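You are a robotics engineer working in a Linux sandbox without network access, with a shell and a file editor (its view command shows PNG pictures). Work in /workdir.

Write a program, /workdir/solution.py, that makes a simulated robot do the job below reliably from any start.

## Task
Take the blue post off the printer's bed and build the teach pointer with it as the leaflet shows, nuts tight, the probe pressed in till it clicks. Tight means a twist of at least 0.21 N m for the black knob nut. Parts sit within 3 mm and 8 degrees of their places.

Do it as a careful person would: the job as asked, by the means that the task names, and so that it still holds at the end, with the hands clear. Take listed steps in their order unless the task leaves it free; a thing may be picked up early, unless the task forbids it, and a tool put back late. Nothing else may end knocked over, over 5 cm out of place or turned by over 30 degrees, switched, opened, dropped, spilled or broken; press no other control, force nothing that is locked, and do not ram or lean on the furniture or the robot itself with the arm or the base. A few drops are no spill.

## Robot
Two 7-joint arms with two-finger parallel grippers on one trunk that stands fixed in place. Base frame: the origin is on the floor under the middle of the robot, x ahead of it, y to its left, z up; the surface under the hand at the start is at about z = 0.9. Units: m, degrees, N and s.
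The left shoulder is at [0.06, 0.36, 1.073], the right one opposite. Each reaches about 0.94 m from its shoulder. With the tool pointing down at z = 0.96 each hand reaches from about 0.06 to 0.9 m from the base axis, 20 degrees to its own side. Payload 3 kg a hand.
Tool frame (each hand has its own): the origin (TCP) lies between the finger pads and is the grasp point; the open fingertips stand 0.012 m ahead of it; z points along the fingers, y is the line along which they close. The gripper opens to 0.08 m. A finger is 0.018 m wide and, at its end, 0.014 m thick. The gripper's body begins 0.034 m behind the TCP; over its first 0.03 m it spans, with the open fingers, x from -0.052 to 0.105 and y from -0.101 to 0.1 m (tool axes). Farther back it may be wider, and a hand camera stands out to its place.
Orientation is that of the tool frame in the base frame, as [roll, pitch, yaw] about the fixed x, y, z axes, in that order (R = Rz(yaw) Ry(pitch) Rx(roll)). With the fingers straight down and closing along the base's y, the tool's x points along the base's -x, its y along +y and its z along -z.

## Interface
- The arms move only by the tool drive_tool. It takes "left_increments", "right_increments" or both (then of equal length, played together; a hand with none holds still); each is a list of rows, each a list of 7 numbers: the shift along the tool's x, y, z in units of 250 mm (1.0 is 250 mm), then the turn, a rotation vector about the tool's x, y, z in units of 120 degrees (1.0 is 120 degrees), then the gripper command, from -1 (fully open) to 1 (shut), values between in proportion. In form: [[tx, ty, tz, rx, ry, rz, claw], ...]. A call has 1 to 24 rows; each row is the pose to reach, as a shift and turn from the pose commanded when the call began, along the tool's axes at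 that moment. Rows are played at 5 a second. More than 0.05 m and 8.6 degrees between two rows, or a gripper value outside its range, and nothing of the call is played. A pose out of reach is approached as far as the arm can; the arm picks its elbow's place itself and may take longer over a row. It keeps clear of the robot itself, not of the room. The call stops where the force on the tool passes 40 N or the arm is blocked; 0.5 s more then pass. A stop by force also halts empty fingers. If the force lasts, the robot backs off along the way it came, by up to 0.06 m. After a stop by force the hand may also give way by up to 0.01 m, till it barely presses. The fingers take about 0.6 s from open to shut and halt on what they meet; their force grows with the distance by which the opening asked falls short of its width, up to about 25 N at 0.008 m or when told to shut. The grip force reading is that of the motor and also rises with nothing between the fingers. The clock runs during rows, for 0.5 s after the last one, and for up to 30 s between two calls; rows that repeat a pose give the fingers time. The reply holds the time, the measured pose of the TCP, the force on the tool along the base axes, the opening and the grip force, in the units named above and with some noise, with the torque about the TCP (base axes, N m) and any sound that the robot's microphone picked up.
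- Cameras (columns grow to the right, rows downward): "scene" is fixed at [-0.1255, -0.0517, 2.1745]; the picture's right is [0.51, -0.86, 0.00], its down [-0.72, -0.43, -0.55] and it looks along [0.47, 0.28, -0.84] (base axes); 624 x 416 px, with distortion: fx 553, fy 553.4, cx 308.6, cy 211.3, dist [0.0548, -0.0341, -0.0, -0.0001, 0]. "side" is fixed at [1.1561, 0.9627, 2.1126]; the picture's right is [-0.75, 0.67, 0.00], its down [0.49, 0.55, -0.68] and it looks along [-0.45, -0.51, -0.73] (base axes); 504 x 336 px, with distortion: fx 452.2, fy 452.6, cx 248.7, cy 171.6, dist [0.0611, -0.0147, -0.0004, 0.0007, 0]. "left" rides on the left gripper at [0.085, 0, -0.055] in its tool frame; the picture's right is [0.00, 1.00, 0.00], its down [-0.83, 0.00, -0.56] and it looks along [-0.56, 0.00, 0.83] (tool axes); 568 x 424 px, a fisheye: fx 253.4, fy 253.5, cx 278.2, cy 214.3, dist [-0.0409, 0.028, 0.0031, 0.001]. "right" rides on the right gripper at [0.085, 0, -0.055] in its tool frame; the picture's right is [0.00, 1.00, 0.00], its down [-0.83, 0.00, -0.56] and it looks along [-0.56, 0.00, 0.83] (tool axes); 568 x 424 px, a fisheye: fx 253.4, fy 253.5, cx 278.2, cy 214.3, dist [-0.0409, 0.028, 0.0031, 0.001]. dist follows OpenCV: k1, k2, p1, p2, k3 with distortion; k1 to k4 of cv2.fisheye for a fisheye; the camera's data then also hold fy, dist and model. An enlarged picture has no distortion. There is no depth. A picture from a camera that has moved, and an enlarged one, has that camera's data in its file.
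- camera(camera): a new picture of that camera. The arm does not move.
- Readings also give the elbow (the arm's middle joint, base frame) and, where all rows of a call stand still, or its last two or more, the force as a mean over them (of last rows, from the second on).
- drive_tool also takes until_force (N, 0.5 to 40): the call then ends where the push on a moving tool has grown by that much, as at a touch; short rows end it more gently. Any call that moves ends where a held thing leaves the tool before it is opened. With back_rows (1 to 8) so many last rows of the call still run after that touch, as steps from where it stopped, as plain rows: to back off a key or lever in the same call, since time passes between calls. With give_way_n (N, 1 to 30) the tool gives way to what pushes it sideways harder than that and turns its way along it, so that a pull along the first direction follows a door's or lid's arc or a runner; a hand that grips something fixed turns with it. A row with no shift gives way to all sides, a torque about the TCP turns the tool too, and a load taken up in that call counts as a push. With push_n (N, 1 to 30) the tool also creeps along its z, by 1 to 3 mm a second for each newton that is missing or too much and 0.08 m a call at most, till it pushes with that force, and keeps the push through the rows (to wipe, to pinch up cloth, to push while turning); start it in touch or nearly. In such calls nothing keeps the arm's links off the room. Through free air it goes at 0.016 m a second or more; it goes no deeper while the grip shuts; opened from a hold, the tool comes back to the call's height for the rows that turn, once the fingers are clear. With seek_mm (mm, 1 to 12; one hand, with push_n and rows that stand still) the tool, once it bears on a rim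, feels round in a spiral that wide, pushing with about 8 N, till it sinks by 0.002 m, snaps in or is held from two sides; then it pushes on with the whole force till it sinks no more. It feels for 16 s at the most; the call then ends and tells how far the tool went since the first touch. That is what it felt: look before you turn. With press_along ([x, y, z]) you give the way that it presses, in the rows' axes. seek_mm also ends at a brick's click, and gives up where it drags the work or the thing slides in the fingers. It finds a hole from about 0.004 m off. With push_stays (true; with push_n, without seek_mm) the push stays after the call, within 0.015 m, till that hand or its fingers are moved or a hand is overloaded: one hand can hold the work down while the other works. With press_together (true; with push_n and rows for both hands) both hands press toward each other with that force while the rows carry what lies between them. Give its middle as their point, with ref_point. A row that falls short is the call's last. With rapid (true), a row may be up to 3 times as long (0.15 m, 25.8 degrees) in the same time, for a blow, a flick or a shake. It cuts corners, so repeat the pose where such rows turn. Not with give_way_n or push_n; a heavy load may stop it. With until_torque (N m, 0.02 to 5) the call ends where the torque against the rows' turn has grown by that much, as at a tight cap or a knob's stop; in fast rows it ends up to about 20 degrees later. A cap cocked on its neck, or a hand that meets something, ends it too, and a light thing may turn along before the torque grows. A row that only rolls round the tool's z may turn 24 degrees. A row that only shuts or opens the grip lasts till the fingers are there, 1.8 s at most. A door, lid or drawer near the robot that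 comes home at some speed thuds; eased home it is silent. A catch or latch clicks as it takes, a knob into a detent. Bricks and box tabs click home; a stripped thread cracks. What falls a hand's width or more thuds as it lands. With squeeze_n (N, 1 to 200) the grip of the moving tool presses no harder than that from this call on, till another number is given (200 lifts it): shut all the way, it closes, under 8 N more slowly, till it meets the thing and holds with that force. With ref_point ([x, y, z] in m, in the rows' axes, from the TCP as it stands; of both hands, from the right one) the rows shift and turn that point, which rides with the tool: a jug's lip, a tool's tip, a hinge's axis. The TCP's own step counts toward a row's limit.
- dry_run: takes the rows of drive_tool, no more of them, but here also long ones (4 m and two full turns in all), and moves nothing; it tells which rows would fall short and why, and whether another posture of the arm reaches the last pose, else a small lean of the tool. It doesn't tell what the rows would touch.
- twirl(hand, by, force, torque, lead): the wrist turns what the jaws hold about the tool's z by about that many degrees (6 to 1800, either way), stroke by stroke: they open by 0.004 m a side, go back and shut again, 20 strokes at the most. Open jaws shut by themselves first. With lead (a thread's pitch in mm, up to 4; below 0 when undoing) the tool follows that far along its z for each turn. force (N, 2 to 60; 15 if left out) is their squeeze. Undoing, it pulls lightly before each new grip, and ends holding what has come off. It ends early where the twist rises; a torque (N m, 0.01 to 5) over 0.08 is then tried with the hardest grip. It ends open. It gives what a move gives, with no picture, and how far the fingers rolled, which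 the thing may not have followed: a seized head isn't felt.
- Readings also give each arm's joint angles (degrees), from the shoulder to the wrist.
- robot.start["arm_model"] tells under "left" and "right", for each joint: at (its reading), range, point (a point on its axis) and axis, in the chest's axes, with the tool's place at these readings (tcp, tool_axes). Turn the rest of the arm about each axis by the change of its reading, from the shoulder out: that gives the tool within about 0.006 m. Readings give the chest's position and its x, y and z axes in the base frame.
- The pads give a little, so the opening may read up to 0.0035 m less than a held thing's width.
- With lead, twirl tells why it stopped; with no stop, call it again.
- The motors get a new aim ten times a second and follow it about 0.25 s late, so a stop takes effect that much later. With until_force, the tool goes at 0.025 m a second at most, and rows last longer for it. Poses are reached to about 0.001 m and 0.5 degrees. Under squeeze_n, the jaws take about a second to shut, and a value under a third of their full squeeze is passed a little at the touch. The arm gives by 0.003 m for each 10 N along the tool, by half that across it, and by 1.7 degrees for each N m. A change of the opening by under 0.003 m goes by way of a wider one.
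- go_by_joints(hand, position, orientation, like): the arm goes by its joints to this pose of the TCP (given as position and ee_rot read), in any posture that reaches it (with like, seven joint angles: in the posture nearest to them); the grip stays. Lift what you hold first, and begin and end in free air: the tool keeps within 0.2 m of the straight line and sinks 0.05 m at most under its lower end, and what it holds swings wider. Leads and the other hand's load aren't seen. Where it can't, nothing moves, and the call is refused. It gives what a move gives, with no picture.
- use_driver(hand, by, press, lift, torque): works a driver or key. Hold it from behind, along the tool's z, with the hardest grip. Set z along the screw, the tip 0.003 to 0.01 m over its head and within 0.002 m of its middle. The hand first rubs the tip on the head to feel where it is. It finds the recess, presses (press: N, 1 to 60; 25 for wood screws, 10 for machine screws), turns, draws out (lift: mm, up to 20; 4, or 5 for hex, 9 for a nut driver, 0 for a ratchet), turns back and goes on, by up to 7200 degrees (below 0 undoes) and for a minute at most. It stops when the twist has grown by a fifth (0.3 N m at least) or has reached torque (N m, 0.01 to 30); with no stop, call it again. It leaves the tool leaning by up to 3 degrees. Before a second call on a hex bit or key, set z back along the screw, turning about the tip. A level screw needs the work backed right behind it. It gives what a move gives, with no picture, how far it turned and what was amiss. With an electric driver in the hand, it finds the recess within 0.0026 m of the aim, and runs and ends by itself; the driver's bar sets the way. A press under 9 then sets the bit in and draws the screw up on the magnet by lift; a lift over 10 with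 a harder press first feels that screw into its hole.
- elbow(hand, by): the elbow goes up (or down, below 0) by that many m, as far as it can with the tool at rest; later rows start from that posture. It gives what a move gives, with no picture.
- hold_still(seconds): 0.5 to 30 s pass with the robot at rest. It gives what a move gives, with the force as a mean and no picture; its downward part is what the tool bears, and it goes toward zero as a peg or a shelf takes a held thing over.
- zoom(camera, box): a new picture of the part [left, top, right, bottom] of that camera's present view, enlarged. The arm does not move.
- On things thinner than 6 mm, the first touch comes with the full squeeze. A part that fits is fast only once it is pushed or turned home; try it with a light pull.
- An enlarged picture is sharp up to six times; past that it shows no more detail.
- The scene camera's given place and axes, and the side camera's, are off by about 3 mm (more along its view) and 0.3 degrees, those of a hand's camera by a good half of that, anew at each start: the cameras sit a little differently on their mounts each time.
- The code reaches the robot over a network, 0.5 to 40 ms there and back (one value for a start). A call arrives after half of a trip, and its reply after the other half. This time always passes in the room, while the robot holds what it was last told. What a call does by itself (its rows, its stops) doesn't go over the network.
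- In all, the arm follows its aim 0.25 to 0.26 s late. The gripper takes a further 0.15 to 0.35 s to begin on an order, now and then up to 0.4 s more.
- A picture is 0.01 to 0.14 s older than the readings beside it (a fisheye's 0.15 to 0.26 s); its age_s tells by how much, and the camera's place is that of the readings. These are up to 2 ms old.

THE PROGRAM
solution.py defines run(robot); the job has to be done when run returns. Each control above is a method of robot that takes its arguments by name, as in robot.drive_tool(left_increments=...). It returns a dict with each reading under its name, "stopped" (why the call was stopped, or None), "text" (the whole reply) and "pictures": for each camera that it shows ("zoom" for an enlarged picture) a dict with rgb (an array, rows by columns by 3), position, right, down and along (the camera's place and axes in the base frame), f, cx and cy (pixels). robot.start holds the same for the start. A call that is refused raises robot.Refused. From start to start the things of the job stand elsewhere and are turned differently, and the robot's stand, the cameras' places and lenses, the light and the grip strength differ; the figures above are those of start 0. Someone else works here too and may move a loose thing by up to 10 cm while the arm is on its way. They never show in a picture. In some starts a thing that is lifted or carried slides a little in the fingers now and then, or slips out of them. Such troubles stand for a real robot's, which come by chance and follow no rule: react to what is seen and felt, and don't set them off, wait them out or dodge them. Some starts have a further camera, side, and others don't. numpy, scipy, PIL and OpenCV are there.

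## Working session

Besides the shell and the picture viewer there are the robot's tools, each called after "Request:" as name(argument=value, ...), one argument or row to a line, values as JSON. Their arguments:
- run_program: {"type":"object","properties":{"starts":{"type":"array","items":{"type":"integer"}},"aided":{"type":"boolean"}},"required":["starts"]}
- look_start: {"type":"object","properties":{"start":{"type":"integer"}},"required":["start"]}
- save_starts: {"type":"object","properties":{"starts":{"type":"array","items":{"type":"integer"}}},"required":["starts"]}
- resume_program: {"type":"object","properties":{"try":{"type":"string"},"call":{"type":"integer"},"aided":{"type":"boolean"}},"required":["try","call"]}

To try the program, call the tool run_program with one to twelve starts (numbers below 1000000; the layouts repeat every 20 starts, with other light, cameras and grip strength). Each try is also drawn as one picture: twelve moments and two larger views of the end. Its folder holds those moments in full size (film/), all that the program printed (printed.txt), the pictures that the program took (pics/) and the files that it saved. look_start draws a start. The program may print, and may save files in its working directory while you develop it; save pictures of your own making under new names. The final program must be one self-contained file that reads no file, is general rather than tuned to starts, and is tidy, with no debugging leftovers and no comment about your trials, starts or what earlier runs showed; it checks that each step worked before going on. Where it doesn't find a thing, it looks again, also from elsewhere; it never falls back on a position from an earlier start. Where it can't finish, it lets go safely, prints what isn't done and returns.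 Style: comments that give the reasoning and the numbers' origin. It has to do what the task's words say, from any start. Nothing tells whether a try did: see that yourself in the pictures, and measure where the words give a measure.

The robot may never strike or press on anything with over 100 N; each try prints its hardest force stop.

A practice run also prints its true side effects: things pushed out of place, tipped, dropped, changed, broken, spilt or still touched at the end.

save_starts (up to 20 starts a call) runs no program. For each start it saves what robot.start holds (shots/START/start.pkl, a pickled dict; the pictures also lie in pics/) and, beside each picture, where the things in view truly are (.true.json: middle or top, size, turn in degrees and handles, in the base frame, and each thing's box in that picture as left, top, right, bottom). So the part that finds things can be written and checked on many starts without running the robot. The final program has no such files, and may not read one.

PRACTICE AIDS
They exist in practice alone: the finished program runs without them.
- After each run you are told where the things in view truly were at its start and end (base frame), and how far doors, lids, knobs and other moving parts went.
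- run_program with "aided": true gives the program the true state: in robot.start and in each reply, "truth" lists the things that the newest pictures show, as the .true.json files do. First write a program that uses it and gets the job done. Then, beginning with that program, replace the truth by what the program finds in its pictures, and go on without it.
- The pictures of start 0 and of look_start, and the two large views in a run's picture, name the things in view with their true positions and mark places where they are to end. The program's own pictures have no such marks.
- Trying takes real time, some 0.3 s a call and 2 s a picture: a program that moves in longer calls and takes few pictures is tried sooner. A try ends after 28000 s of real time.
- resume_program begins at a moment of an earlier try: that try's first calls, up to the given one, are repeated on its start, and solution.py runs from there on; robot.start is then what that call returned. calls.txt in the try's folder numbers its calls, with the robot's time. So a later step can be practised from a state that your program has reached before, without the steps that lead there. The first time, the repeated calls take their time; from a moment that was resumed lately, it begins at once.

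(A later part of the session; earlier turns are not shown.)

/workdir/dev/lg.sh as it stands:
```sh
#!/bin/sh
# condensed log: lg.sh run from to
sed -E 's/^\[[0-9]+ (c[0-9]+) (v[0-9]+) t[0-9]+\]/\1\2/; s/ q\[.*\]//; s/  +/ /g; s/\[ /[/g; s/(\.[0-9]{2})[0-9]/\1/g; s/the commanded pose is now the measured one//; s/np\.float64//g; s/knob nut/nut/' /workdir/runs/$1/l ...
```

View /workdir/runs/043_start136/film.png

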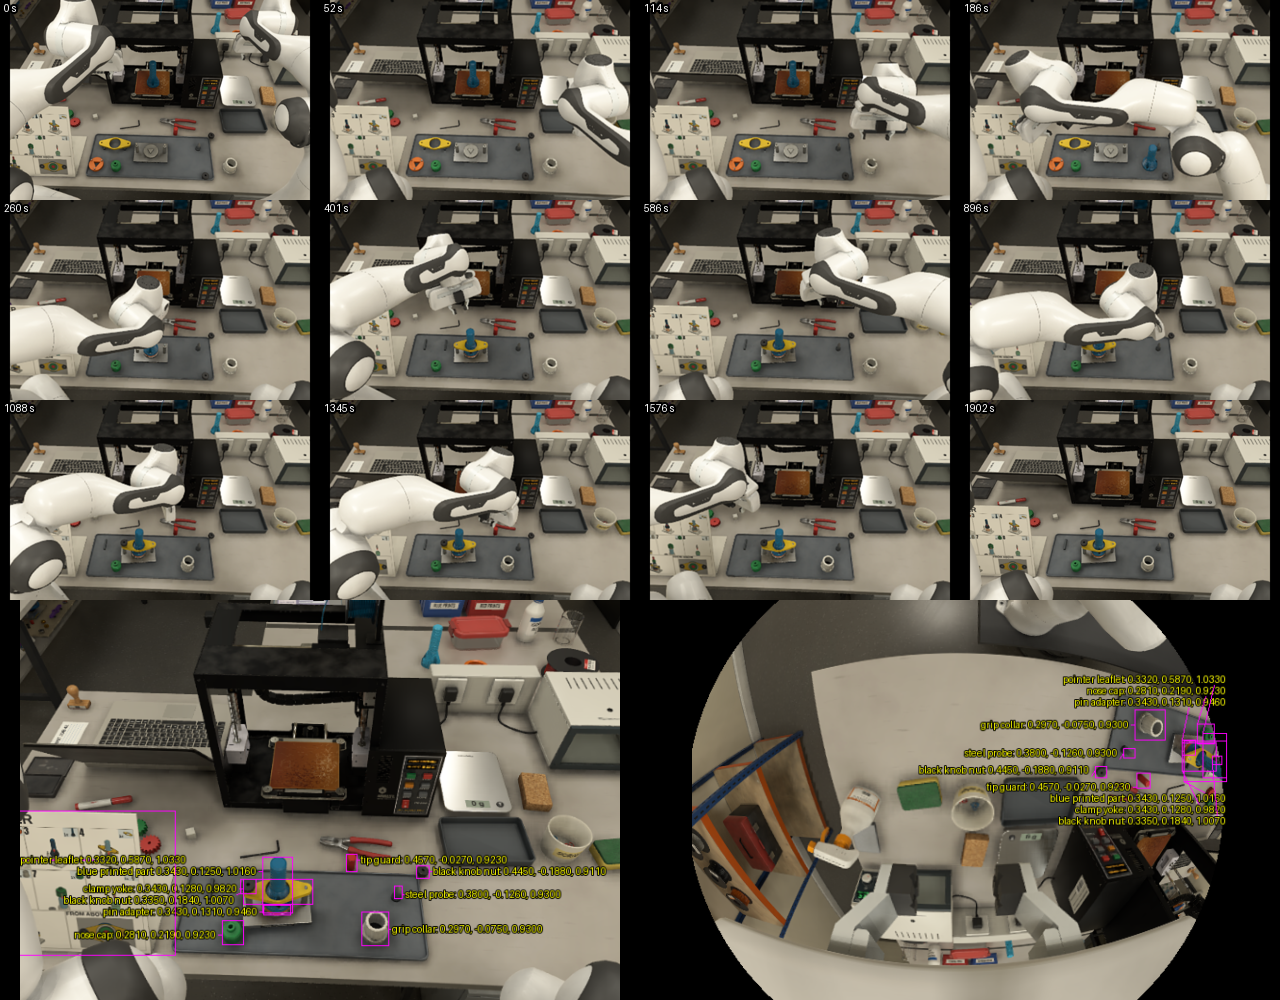

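```bash
cd /workdir && sh dev/lg.sh 043_start136 44 100; sed -n 225,305p runs/043_start136/calls.txt | cut -c1-220
```

```text
c171v38 put yoke False r c1.6 (-70 -132 21) yaw0 lean-5
c177v39 in hand yoke 0.91 (-69.7 -131.1 29.1 y-89.7 t4.3) [-0.05 -0.1 0.09 0.03 0.15 0. ]
c179v39 set down True [-0.13 -0.44 -0.76]
c181v39 pick yoke True l c1.9 (-136 -133 16) yaw0 lean8
c191v40 hover yoke 0.99 (-69.7 -132.5 4.7 y-90.2 t3.7) [0.92 -0.04 -0. ]
c198v41 in hand yoke 0.97 (-70.0 -132.1 27.4 y-90.1 t3.7) [-0.11 -0.35 -0.02 0.01 -0.03 0.06]
c198v41 put yoke True l c1.4 (0 66 74) yaw-90 lean12
c204v42 in hand yoke 0.95 (-1.6 -0.9 185.4 y180.0 t0.1) [0.04 0.73 -0.39 -0.14 -0. -0.04]
c204v42 seat 0.78 (349.3 79.5 904.0 y-0.5 t0.0)
c208v42 lowered yoke 15.22 [0.9 0.2 0.2]
c210v43 in hand yoke 0.93 (-0.6 0.1 83.9 y179.6 t0.1) [-0.15 -0.34 0.47 0.28 -0.01 0.15]
c211v43 ! drive_tool stopped in row 2 (left hand): the held thing left the tool;  [] None
c212v43 PRINT Trouble: the yoke slipped out of the fingers
c219v45 stand 0.39 (-1.6 0.4 0.0 y2.6 t0.0)
c223v46 seated blue post 0.57 (0.1 -0.6 38.1 y-117.5 t0.1)
c226v47 seated yoke 0.88 (0.2 -0.7 67.8 y2.0 t0.2)
c226v47 pick nut True l c4.9 (-95 -221 21) yaw-90 lean20
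c230v48 hover nut 0.66 (-95.5 -224.0 0.0 y-0.0 t0.0) [-0.35 -0.13 0. ]
c237v49 in hand nut 0.75 (-95.9 -226.7 16.8 y0.1 t0.7) [0.4 -3.62 -0.33 -0.69 0.02 0.1 ]
c237v49 put nut True l c3.3 (-7 61 99) yaw-28 lean19
c243v50 in hand nut 0.69 (-3.4 59.0 94.2 y62.3 t0.4) [-0.02 -0.01 -0.01 -0.13 0.18 0.01]
c243v50 seat 0.75 (347.8 79.0 904.0 y2.6 t0.0)
c245v50 lowered nut 5.88 [-0.5 0.2 -0.1]
c246v50 nut turned [-0.1 0.4 2. ] None
c248v50 pull False [0.1 0.3 3.9] [0.8 0.2 0.1]
c251v51 in hand nut 0.70 (-1.2 58.8 94.3 y-37.3 t0.1) [0.32 0.35 0.09 0.03 -0.12 0.07]
c251v51 seat 0.70 (348.0 79.1 904.0 y2.4 t0.0)
c255v52 in hand nut 0.68 (-3.3 59.1 94.0 y62.7 t0.2) [0.12 0.46 0.13 0.04 -0.12 0.02]
c255v52 seat 0.75 (348.1 79.0 904.0 y2.6 t0.0)
c257v52 lowered nut 5.51 [0.8 2.8 -1. ]
c258v52 nut turned [-7. 4. 3.] None
c260v52 pull True [1.2 0.5 -0.3] [3.1 1.7 -1.6]
c264v53 seated nut 0.65 (-3.5 59.3 82.8 y-37.2 t0.2)
c264v53 strokes r c2.0 (-6 60 98) yaw153 lean-33
c269v53 PRINT Trouble: the right arm refused: it found no way there; nothing moved
c275v55 stand 0.55 (0.8 3.1 0.0 y4.0 t0.0)
c278v56 seated yoke 0.80 (0.1 -0.5 67.7 y4.0 t0.3)
c278v56 pick nut True r c3.7 (-1 57 104) yaw-142 lean20
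c284v57 hover nut 0.71 (-3.6 57.0 83.2 y-37.2 t0.0) [-0.1 1.49 0. ]
c291v58 in hand nut 0.62 (-4.2 54.9 92.5 y-37.3 t2.0) [-0.34 -1.29 -0.79 1.81 0.31 0.06]
c291v58 put nut True r c1.8 (7 -61 100) yaw139 lean22
c292v58 ! drive_tool stopped in row 5 (right hand): the held thing left the tool;  [] None
c293v58 PRINT Trouble: the nut slipped out of the fingers
c301v60 stand 0.17 (2.9 17.4 0.0 y10.1 t0.0)
c301v60 stand 0.33 (-2.9 50.1 0.0 y10.2 t0.0)
c301v60 PRINT Trouble: the stand is not to be made out
c319v68 stock nut 0.27 (-36.6 119.1 14.8 y-85.1 t93.7)
c328v70 measured nut 0.29 (-31.5 130.3 3.2 y-84.0 t62.1)
c359v81 measured nut 0.38 (46.2 125.7 8.3 y-90.3 t88.7)
c367v83 measured nut 0.33 (114.4 -349.2 11.4 y1.8 t73.7)
c386v91 stock cap 0.22 (-68.2 137.5 0.0 y0.0 t0.0)
c394v93 measured nut 0.32 (-24.2 98.2 7.0 y-11.9 t72.5)
c407v95 measured nut 0.27 (166.3 -94.4 -1.1 y3.6 t55.1)
c407v95 PRINT Trouble: the nut was not found
c414v97 stand 0.15 (0.9 17.2 0.0 y4.8 t0.0)
c414v97 stand 0.31 (-2.3 50.1 0.0 y9.7 t0.0)
c414v97 PRINT Trouble: the stand is not to be made out
225 401.7 s hold_still
226 401.7 s zoom
227 413.8 s go_by_joints
228 416.9 s drive_tool
229 417.9 s hold_still
230 417.9 s zoom
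231 419.1 s drive_tool
232 421.6 s drive_tool
233 423.1 s drive_tool
234 424.4 s drive_tool
235 425.9 s drive_tool
236 426.9 s hold_still
237 426.9 s zoom
238 428.8 s drive_tool
239 430.6 s go_by_joints
240 432.1 s go_by_joints
241 434.8 s drive_tool
242 435.8 s hold_still
243 435.8 s zoom
244 436.8 s drive_tool
245 439.4 s drive_tool
246 442.5 s drive_tool
247 443.2 s drive_tool
248 444.5 s drive_tool
249 445.4 s drive_tool
250 446.4 s hold_still
251 446.4 s zoom
252 451.9 s drive_tool
253 454.4 s drive_tool
254 455.4 s hold_still
255 455.5 s zoom
256 456.4 s drive_tool
257 458.8 s drive_tool
258 461.9 s drive_tool
259 462.6 s drive_tool
260 463.6 s drive_tool
261 464.9 s drive_tool
262 467.2 s drive_tool
263 468.2 s hold_still
264 468.2 s zoom
265 474.2 s go_by_joints
266 475.9 s go_by_joints
267 477.4 s drive_tool
268 480.0 s go_by_joints
269 481.8 s go_by_joints
270 484.7 s go_by_joints
271 485.7 s hold_still
272 485.7 s zoom
273 491.9 s go_by_joints
274 492.9 s hold_still
275 492.9 s zoom
276 494.4 s go_by_joints
277 495.4 s hold_still
278 495.4 s zoom
279 506.8 s go_by_joints
280 510.3 s go_by_joints
281 513.1 s drive_tool
282 514.4 s drive_tool
283 515.4 s hold_still
284 515.4 s zoom
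285 516.7 s drive_tool
286 519.2 s drive_tool
287 520.7 s drive_tool
288 522.0 s drive_tool
289 523.3 s drive_tool
290 524.3 s hold_still
291 524.3 s zoom
292 526.3 s drive_tool
293 527.6 s drive_tool
294 529.0 s drive_tool
295 530.2 s go_by_joints
296 531.6 s drive_tool
297 532.6 s hold_still
298 532.6 s zoom
299 538.7 s go_by_joints
300 539.7 s hold_still
301 539.7 s zoom
302 543.9 s go_by_joints
303 545.8 s go_by_joints
304 546.8 s hold_still
305 546.8 s zoom
```

```bash
cd /workdir && cat src/40_arm.py src/55_crew.py
```

```text
# ---------------------------------------------------------------- an arm

FINGERS_DOWN = np.diag([-1.0, 1.0, -1.0])


def tool_pose(p, yaw=0.0, lean=0.0):
    """Fingers down, the camera looking toward yaw; lean swings the fingertips that way too."""
    return Pose(p, turn('z', yaw) @ turn('y', -lean) @ FINGERS_DOWN)


def line(start, end, pace, spin=7.5):
    """Poses from after start to end, at most pace and spin (degrees) apart."""
    step = start.step_to(end)
    count = int(max(np.linalg.norm(step[:3]) / pace, np.degrees(np.linalg.norm(step[3:])) / spin)) + 1
    return [start.nudged(step * (k + 1) / count) for k in range(count)]


class Arm:
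    """One arm with its hand and camera.

    load is the part in the fingers, held its pose in the tool frame, and width that of the grip.
    """

    def __init__(self, robot, side):
        self.robot, self.side, self.reply = robot, side, robot.start
        self.chain = Chain(robot.start, side)
        self.lens = robot.start['pictures'][side]
        axes = np.c_[self.lens['right'], self.lens['down'], self.lens['along']]
        self.mount = self.pose.inv() * Pose(self.lens['position'], Rotation.from_matrix(axes).as_matrix())
        self.aim, self.claw = self.pose, -1.0
        self.load = self.held = self.width = None
        self.mishaps = []           # the poses that it was working from when something went wrong

    def bad_luck(self, tool):
        """A cost that makes the next try differ from those that failed."""
        steps = [tool.step_to(mishap) for mishap in self.mishaps]
        return sum(np.linalg.norm(step[:3]) < 30 * MM and np.linalg.norm(step[3:]) < np.radians(25) for step in steps)

    def reading(self, name):
        return self.reply[f'{self.side}_{name}']

    @property
    def pose(self):
        R = Rotation.from_euler('xyz', self.reading('ee_rot'), degrees=True).as_matrix()
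        return Pose(self.reading('position'), R)

    @property
    def opening(self):
        return self.reading('gripper_width')

    @property
    def force(self):
        return np.array(self.reading('wrist_force'))

    @property
    def joints(self):
        return np.radians(self.reading('joint angles'))

    def call(self, control, aim=None, **arguments):
        """Run one of the robot's controls that is to end at aim. Raises Trouble where the load is lost on the way."""
        try:
            self.reply = control(**arguments)
        except self.robot.Refused as refusal:
            raise Trouble(f'the {self.side} arm refused: {refusal}') from None
        self.aim = self.pose if 'is now the measured one' in self.reply['text'] else aim or self.aim
        if self.load and ('left the tool' in (self.reply['stopped'] or '') or self.opening < 0.4 * self.width):
            part, self.load, self.aim = self.load, None, self.pose
            self.set_opening(min(self.width + FINGER_PLAY, WIDEST))
            raise Trouble(f'the {part.name} slipped out of the fingers')
        return self.reply['stopped']

    def play(self, poses, **options):
        """Run through the poses. Gives why the arm stopped early, if it did.

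        Rows count from the commanded pose, which is not among the readings, so aim keeps track of it.
        """
        for i in range(0, len(poses), 24):
            first, batch = self.aim, poses[i:i + 24]
            rows = [np.r_[step[:3] / 0.25, np.degrees(step[3:]) / 120, self.claw].tolist()
                    for step in map(first.step_to, batch)]
            if self.call(self.robot.drive_tool, batch[-1], **{f'{self.side}_increments': rows}, **options):
                if self.aim is batch[-1]:
                    # The command then lies on the way, as far along as the tool got.
                    way = [pose for a, b in zip([first, *batch], batch) for pose in line(a, b, 0.2 * MM, 0.2)]
                    here, weights = self.pose, [1, 1, 1, 0.1, 0.1, 0.1]
                    self.aim = min([first, *way], key=lambda pose: np.linalg.norm(pose.step_to(here) * weights))
                break
        return self.reply['stopped']

    def confirm_arrival(self, target):
        step = self.pose.step_to(target)
        if self.reply['stopped'] or np.linalg.norm(step[:3]) > 6 * MM or np.degrees(np.linalg.norm(step[3:])) > 2.5:
            self.aim = self.pose
            raise Trouble(f'the {self.side} arm did not get to {np.round(target.p, 3)}: {self.reply["stopped"]}')

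    def move(self, *targets, pace=20 * MM):
        """Straight through free air. The arm lags, so a row is repeated at each corner."""
        self.play([pose for a, b in zip([self.aim, *targets], targets) for pose in [*line(a, b, pace), b]])
        self.confirm_arrival(targets[-1])

    def feel(self, target, force, pace=4 * MM):
        """Straight and slowly, till the push grows by force. Gives whether it did."""
        return bool(self.play(line(self.aim, target, pace, 3.0), until_force=force))

    def seek(self, force):
        """Press down, and feel round for the hole that the load has missed."""
        self.play([self.aim] * 2, push_n=force, seek_mm=4, press_along=(self.aim.R.T @ -UP).tolist())
        self.aim = self.pose

    def swing(self, postures, last):
        """By the joints, through the postures to the pose last. In pieces of 50 degrees, which keep the tool as near
        to a straight line as go_by_joints demands."""
        steps = [q for a, b in zip([self.joints, *postures], postures) if np.abs(b - a).max() > np.radians(2)
                 for q in np.linspace(a, b, int(np.abs(b - a)[:6].max() / np.radians(50)) + 2)[1:]] or postures[-1:]
        targets = [Pose(p, R) for p, R in zip(*self.chain.forward(np.array(steps))[2:])]
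        for posture, target in zip(steps, targets[:-1] + [last]):
            with warnings.catch_warnings():
                warnings.simplefilter('ignore')     # of a level tool's many Euler angles, any will do
                angles = Rotation.from_matrix(target.R).as_euler('xyz', degrees=True)
            self.call(self.robot.go_by_joints, target, hand=self.side, position=target.p.tolist(),
                      orientation=angles.tolist(), like=np.degrees(posture).tolist())
            self.confirm_arrival(target)

    def set_opening(self, width, **options):
        self.claw = float(np.clip(1 - 2 * width / WIDEST, -1, 1))
        self.play([self.aim] * 2, **options)

    def settle(self):
        """Let the arm come to rest, and the camera's picture (up to 0.26 s old) catch up."""
        self.call(self.robot.hold_still, seconds=0.5)

    def look(self):
        return View(self.robot.camera(camera=self.side)['pictures'][self.side], self)

    def zoom(self, points, margin=8 * MM):
        """An enlarged picture that frames the points."""
        seen = (self.pose * self.mount).inv()(np.atleast_2d(points))
        uv = to_pixels(self.lens, seen)
        size = np.array(self.lens['rgb'].shape[1::-1])
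        half = np.ptp(uv, axis=0).max() / 2 + margin * self.lens['f'] / np.linalg.norm(seen, axis=1).min()
        half = np.clip(half, size[0] / 12, 0.45 * size[1])     # sharp up to six times
        middle = np.clip((uv.min(0) + uv.max(0)) / 2, half, size - 1 - half)
        box = [int(v) for v in np.r_[middle - half, middle + half]]
        return View(self.robot.zoom(camera=self.side, box=box)['pictures']['zoom'], self)

    def viewpoint(self, target, distance, yaw, elevation):
        """The tool pose from which the camera sees target at that distance, heading and angle below level.

        The camera looks 56 degrees below level with the fingers straight down. The target is put 14 degrees
        off the picture's middle, away from the fingers.
        """
        R = tool_pose((0, 0, 0), yaw, 56 + 14 - elevation).R
        sight = turn('z', yaw) @ turn('y', elevation) @ [1, 0, 0]
        return Pose(target - distance * sight - R @ self.mount.p, R)


# ---------------------------------------------------------------- both arms together

class Crew:
    """Gets one arm at a time to where it is needed, while the other waits out of the way."""

    def __init__(self, robot):
        self.arms = [Arm(robot, 'left'), Arm(robot, 'right')]
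        self.bench = Bench(self.arms)
        self.working = None         # the way that an arm is on or was on last; None when both are parked

    def waiting_place(self, arm):
        """Beside the work and higher than anything there."""
        return tool_pose((0.3, -0.56 * arm.chain.hand, TABLE + 0.43))

    def travel(self, way):
        """Go to the way's first stop."""
        arm = way.arm
        if self.working and self.working.arm is not arm:
            self.park()
        self.working = way
        out, postures, back_in = Space(self.bench, arm).route(way)
        if out[1:]:
            arm.move(*out[1:])
        arm.swing(postures, back_in[0])
        if back_in[1:]:
            arm.move(*back_in[1:])
        if not arm.load and abs(arm.opening - way.stops[0][1]) > 1.5 * MM:
            arm.set_opening(way.stops[0][1])

    def park(self):
        if self.working:
            arm = self.working.arm
            place = self.waiting_place(arm)
            postures, reached = arm.chain.postures([place])
            posture = postures[np.where(reached, arm.chain.strain(postures), np.inf).argmin()]
            self.travel(Way(0, arm, [(place, arm.opening)], posture))
            self.working = None

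    def easiest(self, options_of, least, arms=None):
        """The easiest way for one of the arms, rather the one at work. options_of(space) gives an arm's options."""
        best = None
        for arm in arms or self.arms:
            space, change = Space(self.bench, arm), float(not self.working or self.working.arm is not arm)
            options = [(cost + change, stops) for cost, stops in options_of(space)]
            best = space.easiest(options, least, best.cost if best else np.inf) or best
        return best
```

```bash
cd /workdir && cat src/50_room.py src/35_kin.py
```

```text
# ---------------------------------------------------------------- the parts, and ways to hold them

# tool: the tool's pose in the part's frame. The same grip can be had every so many degrees round the part.
Grip = namedtuple('Grip', 'cost tool width every', defaults=[15])

PAD = np.array([(-9, -40, -6), (9, 40, 12)]) * MM   # what lies between the pads
FINGER_PLAY = 7 * MM                # the fingers come and go this much wider than the part
APPROACH = 45 * MM                  # from this far back the camera sees the part past the fingers
SEATED = 2.3 * MM                   # a load that stops no higher than this over its seat is on it
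FAR = 25 * MM                       # more room than this is no better
LEANS = [0, *[side * lean for lean in (10, 20, 33, 45, 57, 68, 79, 90, 123, 135, 147, 160) for side in (1, -1)], 180]


def box_gap(points, boxes):
    """From the boxes to the nearest of the points (3 x n), counted along their axes, up to FAR."""
    low, high = boxes.astype(points.dtype).transpose(1, 0, 2)[..., None]
    points = points.compress(((points > low.min(0) - FAR) & (points < high.max(0) + FAR)).all(0), axis=1)
    return float(np.maximum(low - points, points - high).max(1).min(initial=FAR))


def grips_across(solid, width, band, heights, yaw=0, at=(0, 0), extra=0):
    """Grips across a round band (width, and from and to which height, in mm) of a solid, at any lean.

    The pads touch the band along a line. The longer it is, the better the part is kept from tipping.
    """
    touched = lattice([at[0]], [at[1]], np.arange(*band, 0.5) + 0.25) * MM
    hand = np.concatenate([finger_boxes(width * MM + FINGER_PLAY), BULK])
    offsets = [(0, back) for back in (2.5, 5, 7.5, 10.8, 13)] + [(aside, back) for aside in (5, -5) for back in (4, 8)]
    grips = []
    for (rank, height), (aside, back), lean in itertools.product(enumerate(heights), offsets, LEANS):
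        tool = tool_pose(np.r_[at, height] * MM, yaw, lean) * Pose(np.array([aside, 0, -back]) * MM)
        on_pad = tool.inv()(touched)
        length = 0.5 * ((on_pad > PAD[0]) & (on_pad < PAD[1])).all(1).sum()
        if length >= 6 and box_gap(tool.inv()(solid.skin).T, hand) > 3 * MM:
            grips.append(Grip(extra + 6 / length + 0.04 * back + 0.1 * abs(aside) + 0.15 * rank, tool, width * MM))
    return grips


class Part:
    """A part of the kit.

    seats: where it belongs in the stand's frame (mm). base: the part that guides it there (None: the stand).
    entry: how far it goes on to that (mm), stiff: how much of this takes a twist or a push.
    guided: no higher than this over its seat, the part is past the rim of what guides it.
    period: the turn after which it looks the same (15 stands for round). rests: the tilts at which it can lie still.
    colour: its hue in degrees, or for a grey one its range of brightness.
    """

    def __init__(self, name, solid, colour, grips, seats, base, entry, stiff=0, period=15, rests=(0, 90, 180)):
        self.name, self.solid, self.colour, self.base = name, solid, colour, base
        self.grips = self.seat_grips = grips
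        self.seats, self.entry, self.stiff = np.array(seats) * MM, entry * MM, stiff * MM
        self.guided = self.stiff + SEATED if stiff else self.entry - 3.5 * MM
        self.period, self.rests = period, rests
        self.pose, self.doubtful = None, True               # doubtful: to be looked at before anything else
        self.twist, self.tries = 0.0, 0                     # of a nut
        self.spins = [0] if solid is YOKE else range(0, period, 15)         # all others can be gripped all round

    def alike(self, pose, spins=(0,)):
        """The pose spun by each of the spins, and all poses in which the part looks the same as in those."""
        return [pose.spun(spin + again) for spin in spins for again in range(0, 360, self.period)]

    def coloured(self, hsv):
        """Which pixels could be the part's. The margins allow for a camera's colour cast."""
        hue, saturation, value = np.moveaxis(hsv, -1, 0)
        if isinstance(self.colour, tuple):
            return (saturation < 0.3) & (value >= self.colour[0]) & (value <= self.colour[1])
        return (np.abs(wrap(hue - self.colour)) < 11) & (saturation > 0.35)

    def resting(self, at, yaw, tilt):
        """Its pose on the floor, with its middle over the point at."""
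        return self.solid.standing(at, turn('z', yaw) @ turn('y', tilt))


def kit():
    """The parts in the leaflet's order."""
    # Where the tray's rim leaves no room beside the adapter, the fingertips take two of its pins instead.
    by_two_pins = []
    for flip, lean in itertools.product((0, 180), (0, 10, -10)):
        tips = tool_pose(np.r_[PINS[1:].mean(0), 12.8 + 0.17 * abs(lean)] * MM, PIN_BEARING + flip, lean)
        by_two_pins.append(Grip(1.5 + 0.03 * abs(lean), tips.backed(12 * MM), 48.5 * MM, 120))
    adapter = Part('pin adapter', ADAPTER, 22, grips_across(ADAPTER, 60, (0, 11.5), (6, 9)) + by_two_pins,
                   [(0, 0, 26)], None, 6, period=360)
    post = Part('blue post', POST, 197, grips_across(POST, 32, (52, 134), (115, 96, 68)),
                [(0, 0, 38)], adapter, 9.5, period=120, rests=(0, 98))
    # The yoke goes down over the whole post, so for that it is held by one end, the hand leaning away.
    by_the_end = [Grip(cost, tool_pose(np.array([0, 66, 5]) * MM, -90, lean).backed(2 * MM), 27 * MM)
                  for cost, lean in ((1.8, 12), (2.0, 17), (2.6, 8))]
    # Where its waist is blocked, one finger goes into its eye and the other beyond its end.
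    by_the_eye = [grip for yaw in (0, 180) for grip in grips_across(YOKE, 49, (0, 10), (5,), yaw, (0, 46.5), extra=2)]
    yoke = Part('yoke', YOKE, 48, grips_across(YOKE, 59, (0, 10), (5,), 90) + by_the_end + by_the_eye,
                [(0, 0, 68)], None, 108, period=180, rests=(0,))
    yoke.seat_grips, yoke.guided = by_the_end, (STUD_TOP - PILLAR_TOP - 4) * MM
    nut_grips = grips_across(NUT, 28, (8.3, 18.6), (13.5, 16.5))
    nuts = [Part('knob nut', NUT, (0, 0.47), nut_grips, [(0, -STUD_Y, 78), (0, STUD_Y, 78)], None, 6.8,
                 stiff=6, rests=(0, 50, 90, 180)) for _ in range(2)]
    collar = Part('collar', COLLAR, (0.25, 1), grips_across(COLLAR, 46.5, (12, 51), (32, 42, 48)),
                  [(0, 0, 78)], post, 98, rests=(0, 96, 180))
    # Upside down, these two are to be had at the other end, too.
    for part, width, band in [(nut, 17, (0, 8.3)) for nut in nuts] + [(collar, 55, (0, 11.8))]:
        part.grips = part.grips + grips_across(part.solid, width, band, (band[1] / 2,), extra=1)
    cap = Part('cap', CAP, 132, grips_across(CAP, 41.5, (1, 22.5), (12, 17)), [(0, 0, 152)], post, 24)
    probe = Part('probe', PROBE, (0.1, 0.7), grips_across(PROBE, 13, (10.5, 35.6), (24, 30, 16)),
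                 [(0, 0, 181)], cap, 10.3, stiff=6, rests=(0, 90))
    guard = Part('guard', GUARD, 4, grips_across(GUARD, 20, (0, 44.7), (24, 36, 12)), [(0, 0, 191)], probe, 42.5)
    return [adapter, post, yoke, *nuts, collar, cap, probe, guard]


# ---------------------------------------------------------------- the bench, and room to move over it

class Bench:
    """What is known of where things are. A part that is held, or lost, has no pose."""

    def __init__(self, arms):
        self.tray = self.stand = self.leaflet = self.bed = None
        self.arms, self.parts, self.built = arms, kit(), []
        # The arms' own columns, which get wider at the shoulder, stand close to the table's edge.
        self.columns = np.vstack([arm.chain.points[0] + at_height(ring(0.09 if z < -0.07 else 0.13, 60), z)
                                  for arm in arms for z in spaced(-0.18, 0.08, 12 * MM)])

    @property
    def due(self):
        """The next part to be built in."""
        return next((part for part in self.parts if part not in self.built), None)

    def move_stand(self, pose):
        for part in self.built:
            part.pose = pose * self.stand.inv() * part.pose
        self.stand = pose

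    def things(self, *without):
        """The tray and what is on and round it, as (solid, pose)."""
        return [(TRAY, self.tray), (TRAY_FITTINGS, self.tray), (STAND, self.stand),
                *[(part.solid, part.pose) for part in self.parts if part.pose and part not in without]]

    def skin(self, *without):
        """All to keep off. While the part that is due is lost, it may well be on its seat."""
        things, due = self.things(*without), self.due
        if due and not due.pose and due not in (*without, *[arm.load for arm in self.arms]):
            things += [(due.solid, seat) for seat in self.seats(due)]
        return np.vstack([self.columns, self.leaflet(LEAFLET_SKIN), self.bed(PRINTER_SKIN),
                          *[pose(solid.skin) for solid, pose in things]])

    def seats(self, part):
        """Where the part belongs. The two nuts are alike, so each may take the stud that the other has left free."""
        others = [other.pose.p for other in self.parts
                  if other.solid is part.solid and other is not part and other.pose]
        seats = [self.stand * Pose(seat) for seat in part.seats]
        return [seat for seat in seats if all(np.linalg.norm(seat.p - other) > 15 * MM for other in others)]

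    def seat_of(self, part):
        """The seat that the part is on, if any; a nut may still be high up. The task allows 3 mm and 8 degrees."""
        for seat in self.seats(part) if part.pose else ():
            off = seat.inv() * part.pose
            higher = off.p[2] - np.clip(off.p[2], 0, part.entry * (part.solid is NUT))
            turned = abs(wrap(off.yaw, part.period)) if part.period > 15 else 0
            if np.linalg.norm([*off.p[:2], higher]) < 2.6 * MM and max(off.tilt, turned) < 6:
                return seat
        return None

    def in_the_open(self, points, eye):
        """Which points are seen against the table, and not in or behind the printer or the leaflet's pictures."""
        blocks = [(self.bed, block) for block in PRINTER_BLOCKS] + [(self.leaflet, bounds(LEAFLET_SKIN))]
        behind = eye + (points - eye) * (eye[2] - TABLE) / (eye[2] - points[:, 2:])
        return (~np.any([np.less(*crossing(block, pose.inv()(points), pose.inv()(eye))) for pose, block in blocks], 0)
                & (self.tray.inv()(behind)[:, 0] > (TABLE_EDGE + 4) * MM))

    def can_rest(self, part, pose):
        """Whether the part could stay like that: over the table, sunk into nothing, lying on or against something."""
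        points, others = pose(part.solid.skin), self.things(part)
        if ((points[:, 2] - self.floor(points)).min() < -5.5 * MM
                or self.tray.inv()(pose(part.solid.middle))[0] < TABLE_EDGE * MM
                or any(solid.contains(place.inv()(points)).mean() > 0.15 for solid, place in others)):
            return False
        props = np.vstack([self.bed(PRINTER_SKIN), *[place(solid.skin) for solid, place in others]])
        return bool((points[:, 2] < self.clutter(points)).any()
                    or np.isfinite(cKDTree(points).query(props, distance_upper_bound=6 * MM)[0]).any())

    def on_tray(self, points):
        return (np.abs(self.tray.inv()(points)[..., :2]) < np.array(TRAY_INSIDE) * MM).all(-1)

    def floor(self, points):
        """The height of the tray's floor or the table under the points."""
        return TABLE + TRAY_FLOOR * MM * self.on_tray(points)

    def clutter(self, points):
        """The height up to which there may be things unknown: flat tools round the tray, cups farther to the side."""
        aside = np.abs(self.tray.inv()(points)[..., 1]) > 0.47
        return TABLE + np.where(self.on_tray(points), TRAY_FLOOR + 3, np.where(aside, 120, 24)) * MM


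Way = namedtuple('Way', 'cost arm stops posture')   # stops: (tool pose, opening), joined by straight lines

# The least gaps, to things and to the floor: at a grip, for a look, and in a swing (over any small part).
ROOM_TO_GRIP = np.array([1.5, 0.8]) * MM
ROOM_TO_LOOK = np.array([20, 50]) * MM
ROOM_TO_SWING = np.array([15, 58]) * MM
EXIT_STEP = 12 * MM


def corners_of(path):
    """The path's ends, and the points at which it turns."""
    return path[:1] + [b for a, b, c in zip(path, path[1:], path[2:]) if not np.allclose(b - a, c - b)] + path[1:][-1:]


class Space:
    """What one arm has to keep off, as a cloud of points."""

    CORNERS = lattice([0, 1], [0, 1], [0, 1]), np.arange(3)

    def __init__(self, bench, arm, *without):
        self.bench, self.arm = bench, arm
        points = bench.skin(*without)
        self.tree = cKDTree(points, balanced_tree=False)
        self.points = np.ascontiguousarray(points[points[:, 2].argsort()].T, np.float32)

    def gaps(self, tool, opening, load=None):
        """From the hand, and the points of its load, to the nearest thing and down to the floor."""
        R, p, gaps = tool.R.astype(np.float32), tool.p.astype(np.float32)[:, None], []
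        if load is not None:
            load = tool(load)
            gaps.append([self.tree.query(load, distance_upper_bound=FAR)[0].min(),
                         (load[:, 2] - self.bench.floor(load)).min()])
        for boxes, floor, doubt in ((finger_boxes(opening), self.bench.floor, 0), (BULK, self.bench.clutter, 3 * MM)):
            corners = tool(boxes[:, self.CORNERS[0], self.CORNERS[1]].reshape(-1, 3))
            first, last = self.points[2].searchsorted(np.float32(bounds(corners[:, 2]) + [-FAR, FAR]))
            gaps.append([box_gap(R.T @ (self.points[:, first:last] - p), boxes) - doubt,
                         (corners[:, 2] - floor(corners)).min()])
        return np.min(gaps, 0)

    def strain(self, postures, reached):
        """The cost of postures; endless for those that miss their pose or put the forearm into something."""
        middles = self.arm.chain.link_middles(postures)
        to_things = self.tree.query(middles, distance_upper_bound=0.12)[0]
        gaps = np.minimum(to_things, middles[..., 2] - self.bench.clutter(middles)).min(1) - LINK_RADIUS
        costs = self.arm.chain.strain(postures) + 10 * MM / np.maximum(gaps, MM)
        return np.where(reached & (gaps > 5 * MM), costs, np.inf)

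    def crowding(self, stops, least):
        """A cost for how narrow the way through the stops is; endless where it has less room than least."""
        between = [(pose, opening) for (a, _), (b, opening) in zip(stops, stops[1:])
                   for pose in line(a, b, 15 * MM, 8)[:-1]]
        narrowest = np.full(2, FAR)
        for pose, opening in stops + between:
            gaps = self.gaps(pose, opening)
            if (gaps < least).any():
                return np.inf
            narrowest = np.minimum(narrowest, gaps)
        return float((1 / narrowest - 1 / FAR) @ [4 * MM, 0.6 * MM])

    def easiest(self, options, least=ROOM_TO_GRIP, bound=np.inf):
        """Of the options (cost, stops), the Way that costs least with strain and crowding, if one is under bound."""
        arm, best = self.arm, None
        options = [(cost + arm.bad_luck(stops[0][0]), stops) for cost, stops in options if cost < bound]
        # The cheap tests come first: the room at the second stop, the narrowest, then the posture at the first.
        options = [(cost, self.crowding(stops[:2][-1:], least), stops) for cost, stops in options]
        options = [option for option in options if option[0] + option[1] < bound]
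        if not options:
            return None
        postures, reached = arm.chain.postures([stops[0][0] for _, _, stops in options])
        strains = self.strain(postures, reached) + 0.05 * np.abs(postures - arm.joints).max(1)
        strains = strains.reshape(len(options), -1)
        postures = postures.reshape(len(options), -1, 7)[range(len(options)), strains.argmin(1)]
        ranked = sorted(zip(options, strains.min(1), postures), key=lambda item: item[0][0] + item[0][1] + item[1])
        for (cost, crowding, stops), strain, posture in ranked:
            if cost + crowding + strain >= bound:
                break
            cost += self.crowding(stops, least)
            if cost + strain < bound:
                cost += max(strain, self.strain(*arm.chain.solve(posture, [tool for tool, _ in stops])).max())
                if cost < bound:
                    bound, best = cost, Way(cost, arm, stops, posture)
        return best

    def way_out(self, tool, posture, load):
        """To where the arm can be drawn in, by steps along the base's axes, mostly up: (poses, posture at the end)."""
        steps, prices = np.array([(0, 0, 1), (-1, 0, 0), (0, 1, 0), (0, -1, 0), (1, 0, 0)]), (-0.5, 0.3, 1, 1, 1.3)
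        # Where the way begins in a narrow place, it only must not get narrower.
        least = np.minimum(self.gaps(tool, self.arm.opening, load) - MM, 5 * MM)
        queue, seen = [(0, (0, 0, 0), [], posture)], {(0, 0, 0)}
        while queue and len(seen) < 2000:
            cost, cell, before, posture = heapq.heappop(queue)
            path = [*before, np.array(cell) * EXIT_STEP]
            if self.can_swing(posture, self.arm.chain.drawn_in(posture, 1), load):
                return [tool.shifted(shift) for shift in corners_of(path)], posture
            tools = [tool.shifted(path[-1] + step * EXIT_STEP) for step in steps]
            postures, reached = self.arm.chain.solve(posture, tools, 3)
            neighbours = zip(map(tuple, cell + steps), prices, tools, postures, self.strain(postures, reached))
            for cell, price, pose, posture, strain in neighbours:
                if cell not in seen and cell[2] * EXIT_STEP < 0.3:
                    seen.add(cell)
                    gaps = self.gaps(pose, self.arm.opening, load)
                    if (gaps >= least).all() and np.isfinite(strain):
                        heapq.heappush(queue, (cost + price + 6 * MM / max(gaps[0], MM), cell, path, posture))
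        raise Trouble(f'the {self.arm.side} hand is hemmed in at {np.round(tool.p, 3)}')

    def exits(self, tool, posture, load):
        """Ways out that go on up, or back toward the robot, by different lengths; the shortest first."""
        poses, posture = self.way_out(tool, posture, load)
        exits = [(0, poses, posture)]
        for direction in unit([(0, 0, 1), (-1, 0, 1), (-1, 0, 0)]):
            tools = [poses[-1].shifted(length * direction) for length in np.arange(1, 17) * 15 * MM]
            postures, reached = self.arm.chain.solve(posture, tools)
            for k, strain in enumerate(self.strain(postures, reached)):
                if np.isinf(strain) or (self.gaps(tools[k], self.arm.opening, load) < ROOM_TO_SWING / [2, 1]).any():
                    break
                exits += [(k, [*poses, tools[k]], postures[k])] * (k % 4 == 3)
        return [way[1:] for way in sorted(exits, key=lambda way: way[0])]

    def can_swing(self, first, last, load):
        """Whether the way by the joints between two postures is clear."""
        postures = np.linspace(first, last, int(np.abs(last - first).max() / np.radians(2)) + 2)
        _, _, p, R = self.arm.chain.forward(postures)
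        likeliest_first = sorted(range(len(p)), key=lambda i: (i > 3, -(i & -i)))
        gaps = (self.gaps(Pose(p[i], R[i]), self.arm.opening, load) for i in likeliest_first)
        return all((gap >= ROOM_TO_SWING).all() for gap in gaps) and np.isfinite(self.strain(postures, True)).all()

    def route(self, way):
        """To the way's first stop: the poses out of here, the postures to swing through, and the poses in there.

        Where no direct swing is clear, the arm is drawn in for it, more and more.
        """
        arm = self.arm
        load = arm.held(arm.load.solid.sparse_skin) if arm.load else None
        sides = self.exits(arm.aim, arm.joints, load), self.exits(way.stops[0][0], way.posture, load)
        for share in (0, 0.35, 0.7, 1):
            ends = [((poses, posture, arm.chain.drawn_in(posture, share)) for poses, posture in exits)
                    for exits in sides]
            ends = [itertools.islice((end for end in side if self.can_swing(*end[1:], load)), 8) for side in ends]
            for (out, _, first), (back_in, posture, last) in itertools.product(*ends):
                if self.can_swing(first, last, load):
                    return out, [first, last, posture], back_in[::-1]
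        raise Trouble(f'the {arm.side} arm has no clear way to {np.round(way.stops[0][0].p, 3)}')


# ---------------------------------------------------------------- an arm's joints

LINK_RADIUS = 0.065


class Chain:
    """The seven joints as robot.start describes them. Works on many postures at once (radians)."""

    # Kept from the ends of each joint's range; more where the elbow stretches or the wrist folds back.
    MARGINS = np.radians([(5, 5, 5, 16, 5, 5, 5), (-5, -5, -5, -5, -5, -44, -5)])
    SEEDS = np.radians([(0, 0, swivel, 110, twist, 70, 0)
                        for swivel, twist in [(0, 0), (0, 70), (0, -70), (40, 0), (-40, 0)]])

    def __init__(self, start, side):
        model = start['arm_model'][side]
        chest = Pose(start['chest position'], np.array(start['chest axes']).T)
        self.zero = np.radians(model['at'])
        self.low, self.high = np.radians(model['range']).T + self.MARGINS
        self.points, self.axes = chest(model['point']), unit(np.array(model['axis']) @ chest.R.T)
        self.hand = np.sign(self.axes[0, 2])            # the arms mirror each other: -1 on the left
        self.tool = chest * Pose(model['tcp'], Rotation.from_matrix(np.array(model['tool_axes']).T).as_matrix())

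    def forward(self, q):
        """For postures q (n x 7): each joint's point and axis, and the tool's place and axes."""
        R, shift = np.tile(np.eye(3), (len(q), 1, 1)), np.zeros((len(q), 3))
        points, axes = [], []
        for point, axis, angle in zip(self.points, self.axes, (q - self.zero).T):
            points.append(R @ point + shift)
            axes.append(R @ axis)
            cross, angle = np.cross(np.eye(3), axis), angle[:, None, None]
            R = R @ (np.eye(3) + np.sin(angle) * cross + (1 - np.cos(angle)) * (cross @ cross))
            shift = points[-1] - R @ point
        return np.stack(points, 1), np.stack(axes, 1), R @ self.tool.p + shift, R @ self.tool.R

    def solve(self, q, tools, rounds=10, swivel=None):
        """Postures near q for the tool poses, and which of them get there. The spare freedom leans toward swivel."""
        p, R = np.array([tool.p for tool in tools]), np.array([tool.R for tool in tools])
        q = np.broadcast_to(q, (len(p), 7))
        for i in range(rounds):
            points, axes, tcp, frame = self.forward(q)
            error = np.c_[p - tcp, 0.3 * Rotation.from_matrix(R @ frame.transpose(0, 2, 1)).as_rotvec()]
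            J = np.concatenate([np.cross(axes, tcp[:, None] - points), 0.3 * axes], 2).transpose(0, 2, 1)
            pull = np.zeros_like(q)
            if swivel is not None and i < rounds - 5:
                pull[:, 2] = 0.6 * (swivel - q[:, 2])
            damped = J @ J.transpose(0, 2, 1) + 1e-4 * np.eye(6)
            rest = error[..., None] - J @ pull[..., None]
            step = pull + (J.transpose(0, 2, 1) @ np.linalg.solve(damped, rest))[..., 0]
            q = np.clip(q + step / np.maximum(1, np.abs(step).max(1, keepdims=True) / 0.4), self.low, self.high)
        return q, np.linalg.norm(error, axis=1) < 1.5 * MM

    def postures(self, tools):
        """For each tool pose in turn, one posture from each seed, and which of them get there."""
        q = np.tile(self.SEEDS, (len(tools), 1))
        tools = [tool for tool in tools for _ in self.SEEDS]
        swivel = q[:, 2].copy()
        bearing = np.radians([heading(tool.backed(0.2).p - self.points[0]) for tool in tools])
        q[:, 0] = np.clip(self.hand * bearing - swivel, self.low[0], self.high[0])
        # The last joint takes up the turn about its own axis beforehand, within its range.
        _, axes, _, frame = self.forward(q)
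        left = Rotation.from_matrix(np.array([tool.R for tool in tools]) @ frame.transpose(0, 2, 1)).as_quat()
        middle = (self.low[6] + self.high[6]) / 2
        q[:, 6] = middle + wrap(2 * np.arctan2((left[:, :3] * axes[:, 6]).sum(1), left[:, 3]) - middle, 2 * np.pi)
        return self.solve(q, tools, 18, swivel)

    def drawn_in(self, q, share):
        """The posture moved by that share toward one with the hand high up and close to the shoulder, fingers down."""
        return q + share * (np.r_[q[0], np.radians([-35, 0, 105, 0, 110]), q[6]] - q)

    def strain(self, q):
        """A cost for postures: 1 for each joint at its margin, gone 35 degrees from it, and a little for twists."""
        slack = np.minimum(q - self.low, self.high - q) / np.radians(35)
        return (np.maximum(1 - slack, 0) ** 2).sum(1) + 0.15 * (q[:, [2, 4]] ** 2).sum(1)

    def link_middles(self, q):
        """Middles of balls of LINK_RADIUS that cover the elbow, the wrist, and the forearm, which curves inward."""
        points, axes, _, _ = self.forward(q)
        ahead, inward = self.hand * axes[:, 4], self.hand * axes[:, 5]
        forearm = [(0.36, 0), (0.29, 0), (0.22, 0.01), (0.15, 0.055), (0.07, 0.07), (0, 0.07), (0, 0)]
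        return np.stack([points[:, 3] + 0.05 * axes[:, 3], points[:, 3] - 0.05 * axes[:, 3],
                         *[points[:, 4] - back * ahead + aside * inward for back, aside in forearm]], 1)
```

```bash
cd /workdir && n=$(grep -n "0.00 N m" runs/043_start128/log.txt | head -1 | cut -d: -f1); sed -E 's/^\[[0-9]+ (c[0-9]+) (v[0-9]+) t[0-9]+\]/\1\2/' runs/043_start128/log.txt | sed -n "$((n-24)),$((n+30))p" | cut -c1-200
```

```text
c358v50 pick knob nut True l c3.0 (-35 188 21) yaw-120 lean20 q[10, 1, 0, 133, 23, 55, -125]
c363v51 hover knob nut 0.744 (-34.9 188.4 0.0 y-134.9 t0.0) [1.54 2.62 0.  ]
c370v52 in hand knob nut 0.702 (-36.5 185.6 13.9 y-135.0 t0.6) [ 3.12  0.76 -0.2   0.29 -0.54 -0.04]
c370v52 put knob nut True l c1.8 (-3 63 99) yaw-46 lean20 q[28, -2, 0, 135, 12, 29, -28]
c375v53 in hand knob nut 0.694 (1.7 58.0 95.4 y-61.6 t0.2) [-0.3  -0.06  0.    0.06  0.08 -0.  ]
c375v53 seat 0.749 (551.2 28.5 904.0 y-1.8 t0.0)
c377v53 lowered knob nut 5.569 [ 3.1 -1.5 -0.8]
c378v53 nut turned [-7.7  1.4  7.7] None
c380v53 pull True [ 1.9  0.9 -0.5] [ 2.8 -0.1 -1. ]
c384v54 seated knob nut 0.744 (4.0 59.0 82.7 y-161.3 t0.4)
c384v54 strokes l c1.7 (-0 62 98) yaw-62 lean33 q[28, -7, -1, 140, 44, 27, -72]
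c387v55 hover knob nut 0.515 (5.9 58.9 83.3 y-161.3 t0.0) [4.07 0.32 0.02]
c392v55 stroke False None [0.08, 0.02, 0.06] [-3.   3.7  3.1] 27.600 3.400
c396v55 stroke False None [0.03, 0.01, -0.01] [-3.9  2.3  2.6] 27.300 3.400
c400v55 stroke False None [0.0, 0.03, 0.02] [-3.9  1.4  0.9] 27.600 5.300
c404v55 stroke False None [0.05, 0.01, 0.0] [-2.8  3.   0.8] 27.500 5.000
c408v55 stroke False None [0.05, 0.04, 0.02] [-0.6  4.   0.4] 27.900 3.900
c412v55 stroke False None [0.01, -0.01, -0.01] [-2.7  2.   1.3] 27.400 3.600
c416v55 stroke False None [-0.02, 0.04, -0.01] [-2.8  4.6  0.7] 27.100 5.700
c420v55 stroke False None [0.05, 0.08, 0.0] [-4.3  6.5  2.2] 27.500 5.000
c424v55 stroke False None [0.08, 0.0, 0.04] [-3.5  7.1  3. ] 27.500 5.100
c428v55 stroke False None [0.05, 0.01, 0.07] [-2.3 10.5  0.9] 27.500 6.600
c432v55   ! drive_tool stopped in row 13 (left hand): the held thing left the tool; the commanded pose is now the measured one [] None
c432v55 stroke False stopped in row 13 (left hand): the held thing left the tool; the commanded pose is now the measured one [-0.04, -0.02, 0.04] [-0.9  0.  -0.1] 22.600 0.000
c437v55 PRINT A nut is tightened to 0.00 N m.
c437v55 PRINT Trouble: the nut has not got tight
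c446v57 stand 0.137 (18.9 18.1 0.0 y11.0 t0.0)
c446v57 stand 0.460 (38.2 31.0 0.0 y2.1 t0.0)
c449v58 seated knob nut 0.786 (2.0 -58.1 77.8 y-53.1 t0.2)
c455v60 measured knob nut 0.341 (-40.0 49.0 67.2 y-16.8 t57.0)
c482v70 measured knob nut 0.792 (-2.6 57.1 80.3 y59.6 t2.6)
c482v70 strokes l c1.7 (-5 61 98) yaw-43 lean33 q[27, -6, -1, 141, 36, 16, -50]
c489v71 hover knob nut 0.490 (-1.9 56.3 80.3 y59.6 t2.6) [ 0.76 -0.74  0.03]
c494v71 stroke False None [0.07, 0.07, -0.08] [-2.7  1.5  2.5] 27.800 7.900
c498v71 stroke False None [-0.01, 0.01, 0.0] [-5.8  3.1  3. ] 27.400 10.100
c502v71 stroke False None [0.03, 0.03, -0.04] [-4.5 -1.6  0.7] 27.200 7.800
c506v71 stroke False None [0.09, 0.06, 0.03] [-6.2 -0.9  1.1] 27.200 8.800
c510v71 stroke False None [0.05, 0.08, -0.01] [-6.   2.3  0.3] 27.100 8.700
c514v71 stroke False None [0.11, 0.01, -0.05] [-3.2  1.2  0.5] 27.400 8.900
c518v71 stroke False None [0.05, 0.08, -0.04] [-5.   2.3  0.2] 27.400 9.500
c522v71 stroke False None [0.06, 0.02, -0.01] [-5.1  3.2  3.7] 26.900 5.500
c526v71 stroke False None [0.13, 0.06, -0.02] [-3.8  4.5 -0.1] 27.200 11.500
c530v71 stroke False None [0.08, 0.07, 0.0] [-4.5  4.8  0.5] 27.400 7.200
c537v71 home [0.23 0.31 0.29] [-2.2 -0.5  1.5] 25.100
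c539v71 PRINT A nut is tightened to 0.28 N m.
c548v73 stand 0.676 (-0.6 1.5 0.0 y2.2 t0.0)
c551v74 seated knob nut 0.853 (-1.9 58.4 77.9 y59.6 t0.1)
c551v74 pick collar True l c1.6 (-45 -182 47) yaw-75 lean-0 q[45, 27, 0, 92, 0, 61, -30]
c556v75 hover collar 0.669 (-43.5 -183.0 0.0 y0.0 t0.0) [ 1.05 -1.3   0.  ]
c563v76 in hand collar 0.723 (-43.6 -183.2 13.4 y0.1 t0.0) [-0.31 -0.31 -0.09  0.01 -0.02  0.03]
c563v76 put collar True l c1.4 (1 -1 150) yaw-43 lean-0 q[30, 9, 0, 98, 0, 74, -13]
c568v77 in hand collar 0.754 (-0.4 0.4 185.2 y32.0 t0.1) [ 0.01  0.03  0.04 -0.01 -0.13  0.01]
c568v77 seat 0.630 (0.4 0.3 38.0 y2.2 t0.0)
c571v77 lowered collar 0.157 [ 0.7  0.4 -1.1]
c575v78 seated collar 0.727 (0.4 0.4 77.8 y32.0 t0.1)
```

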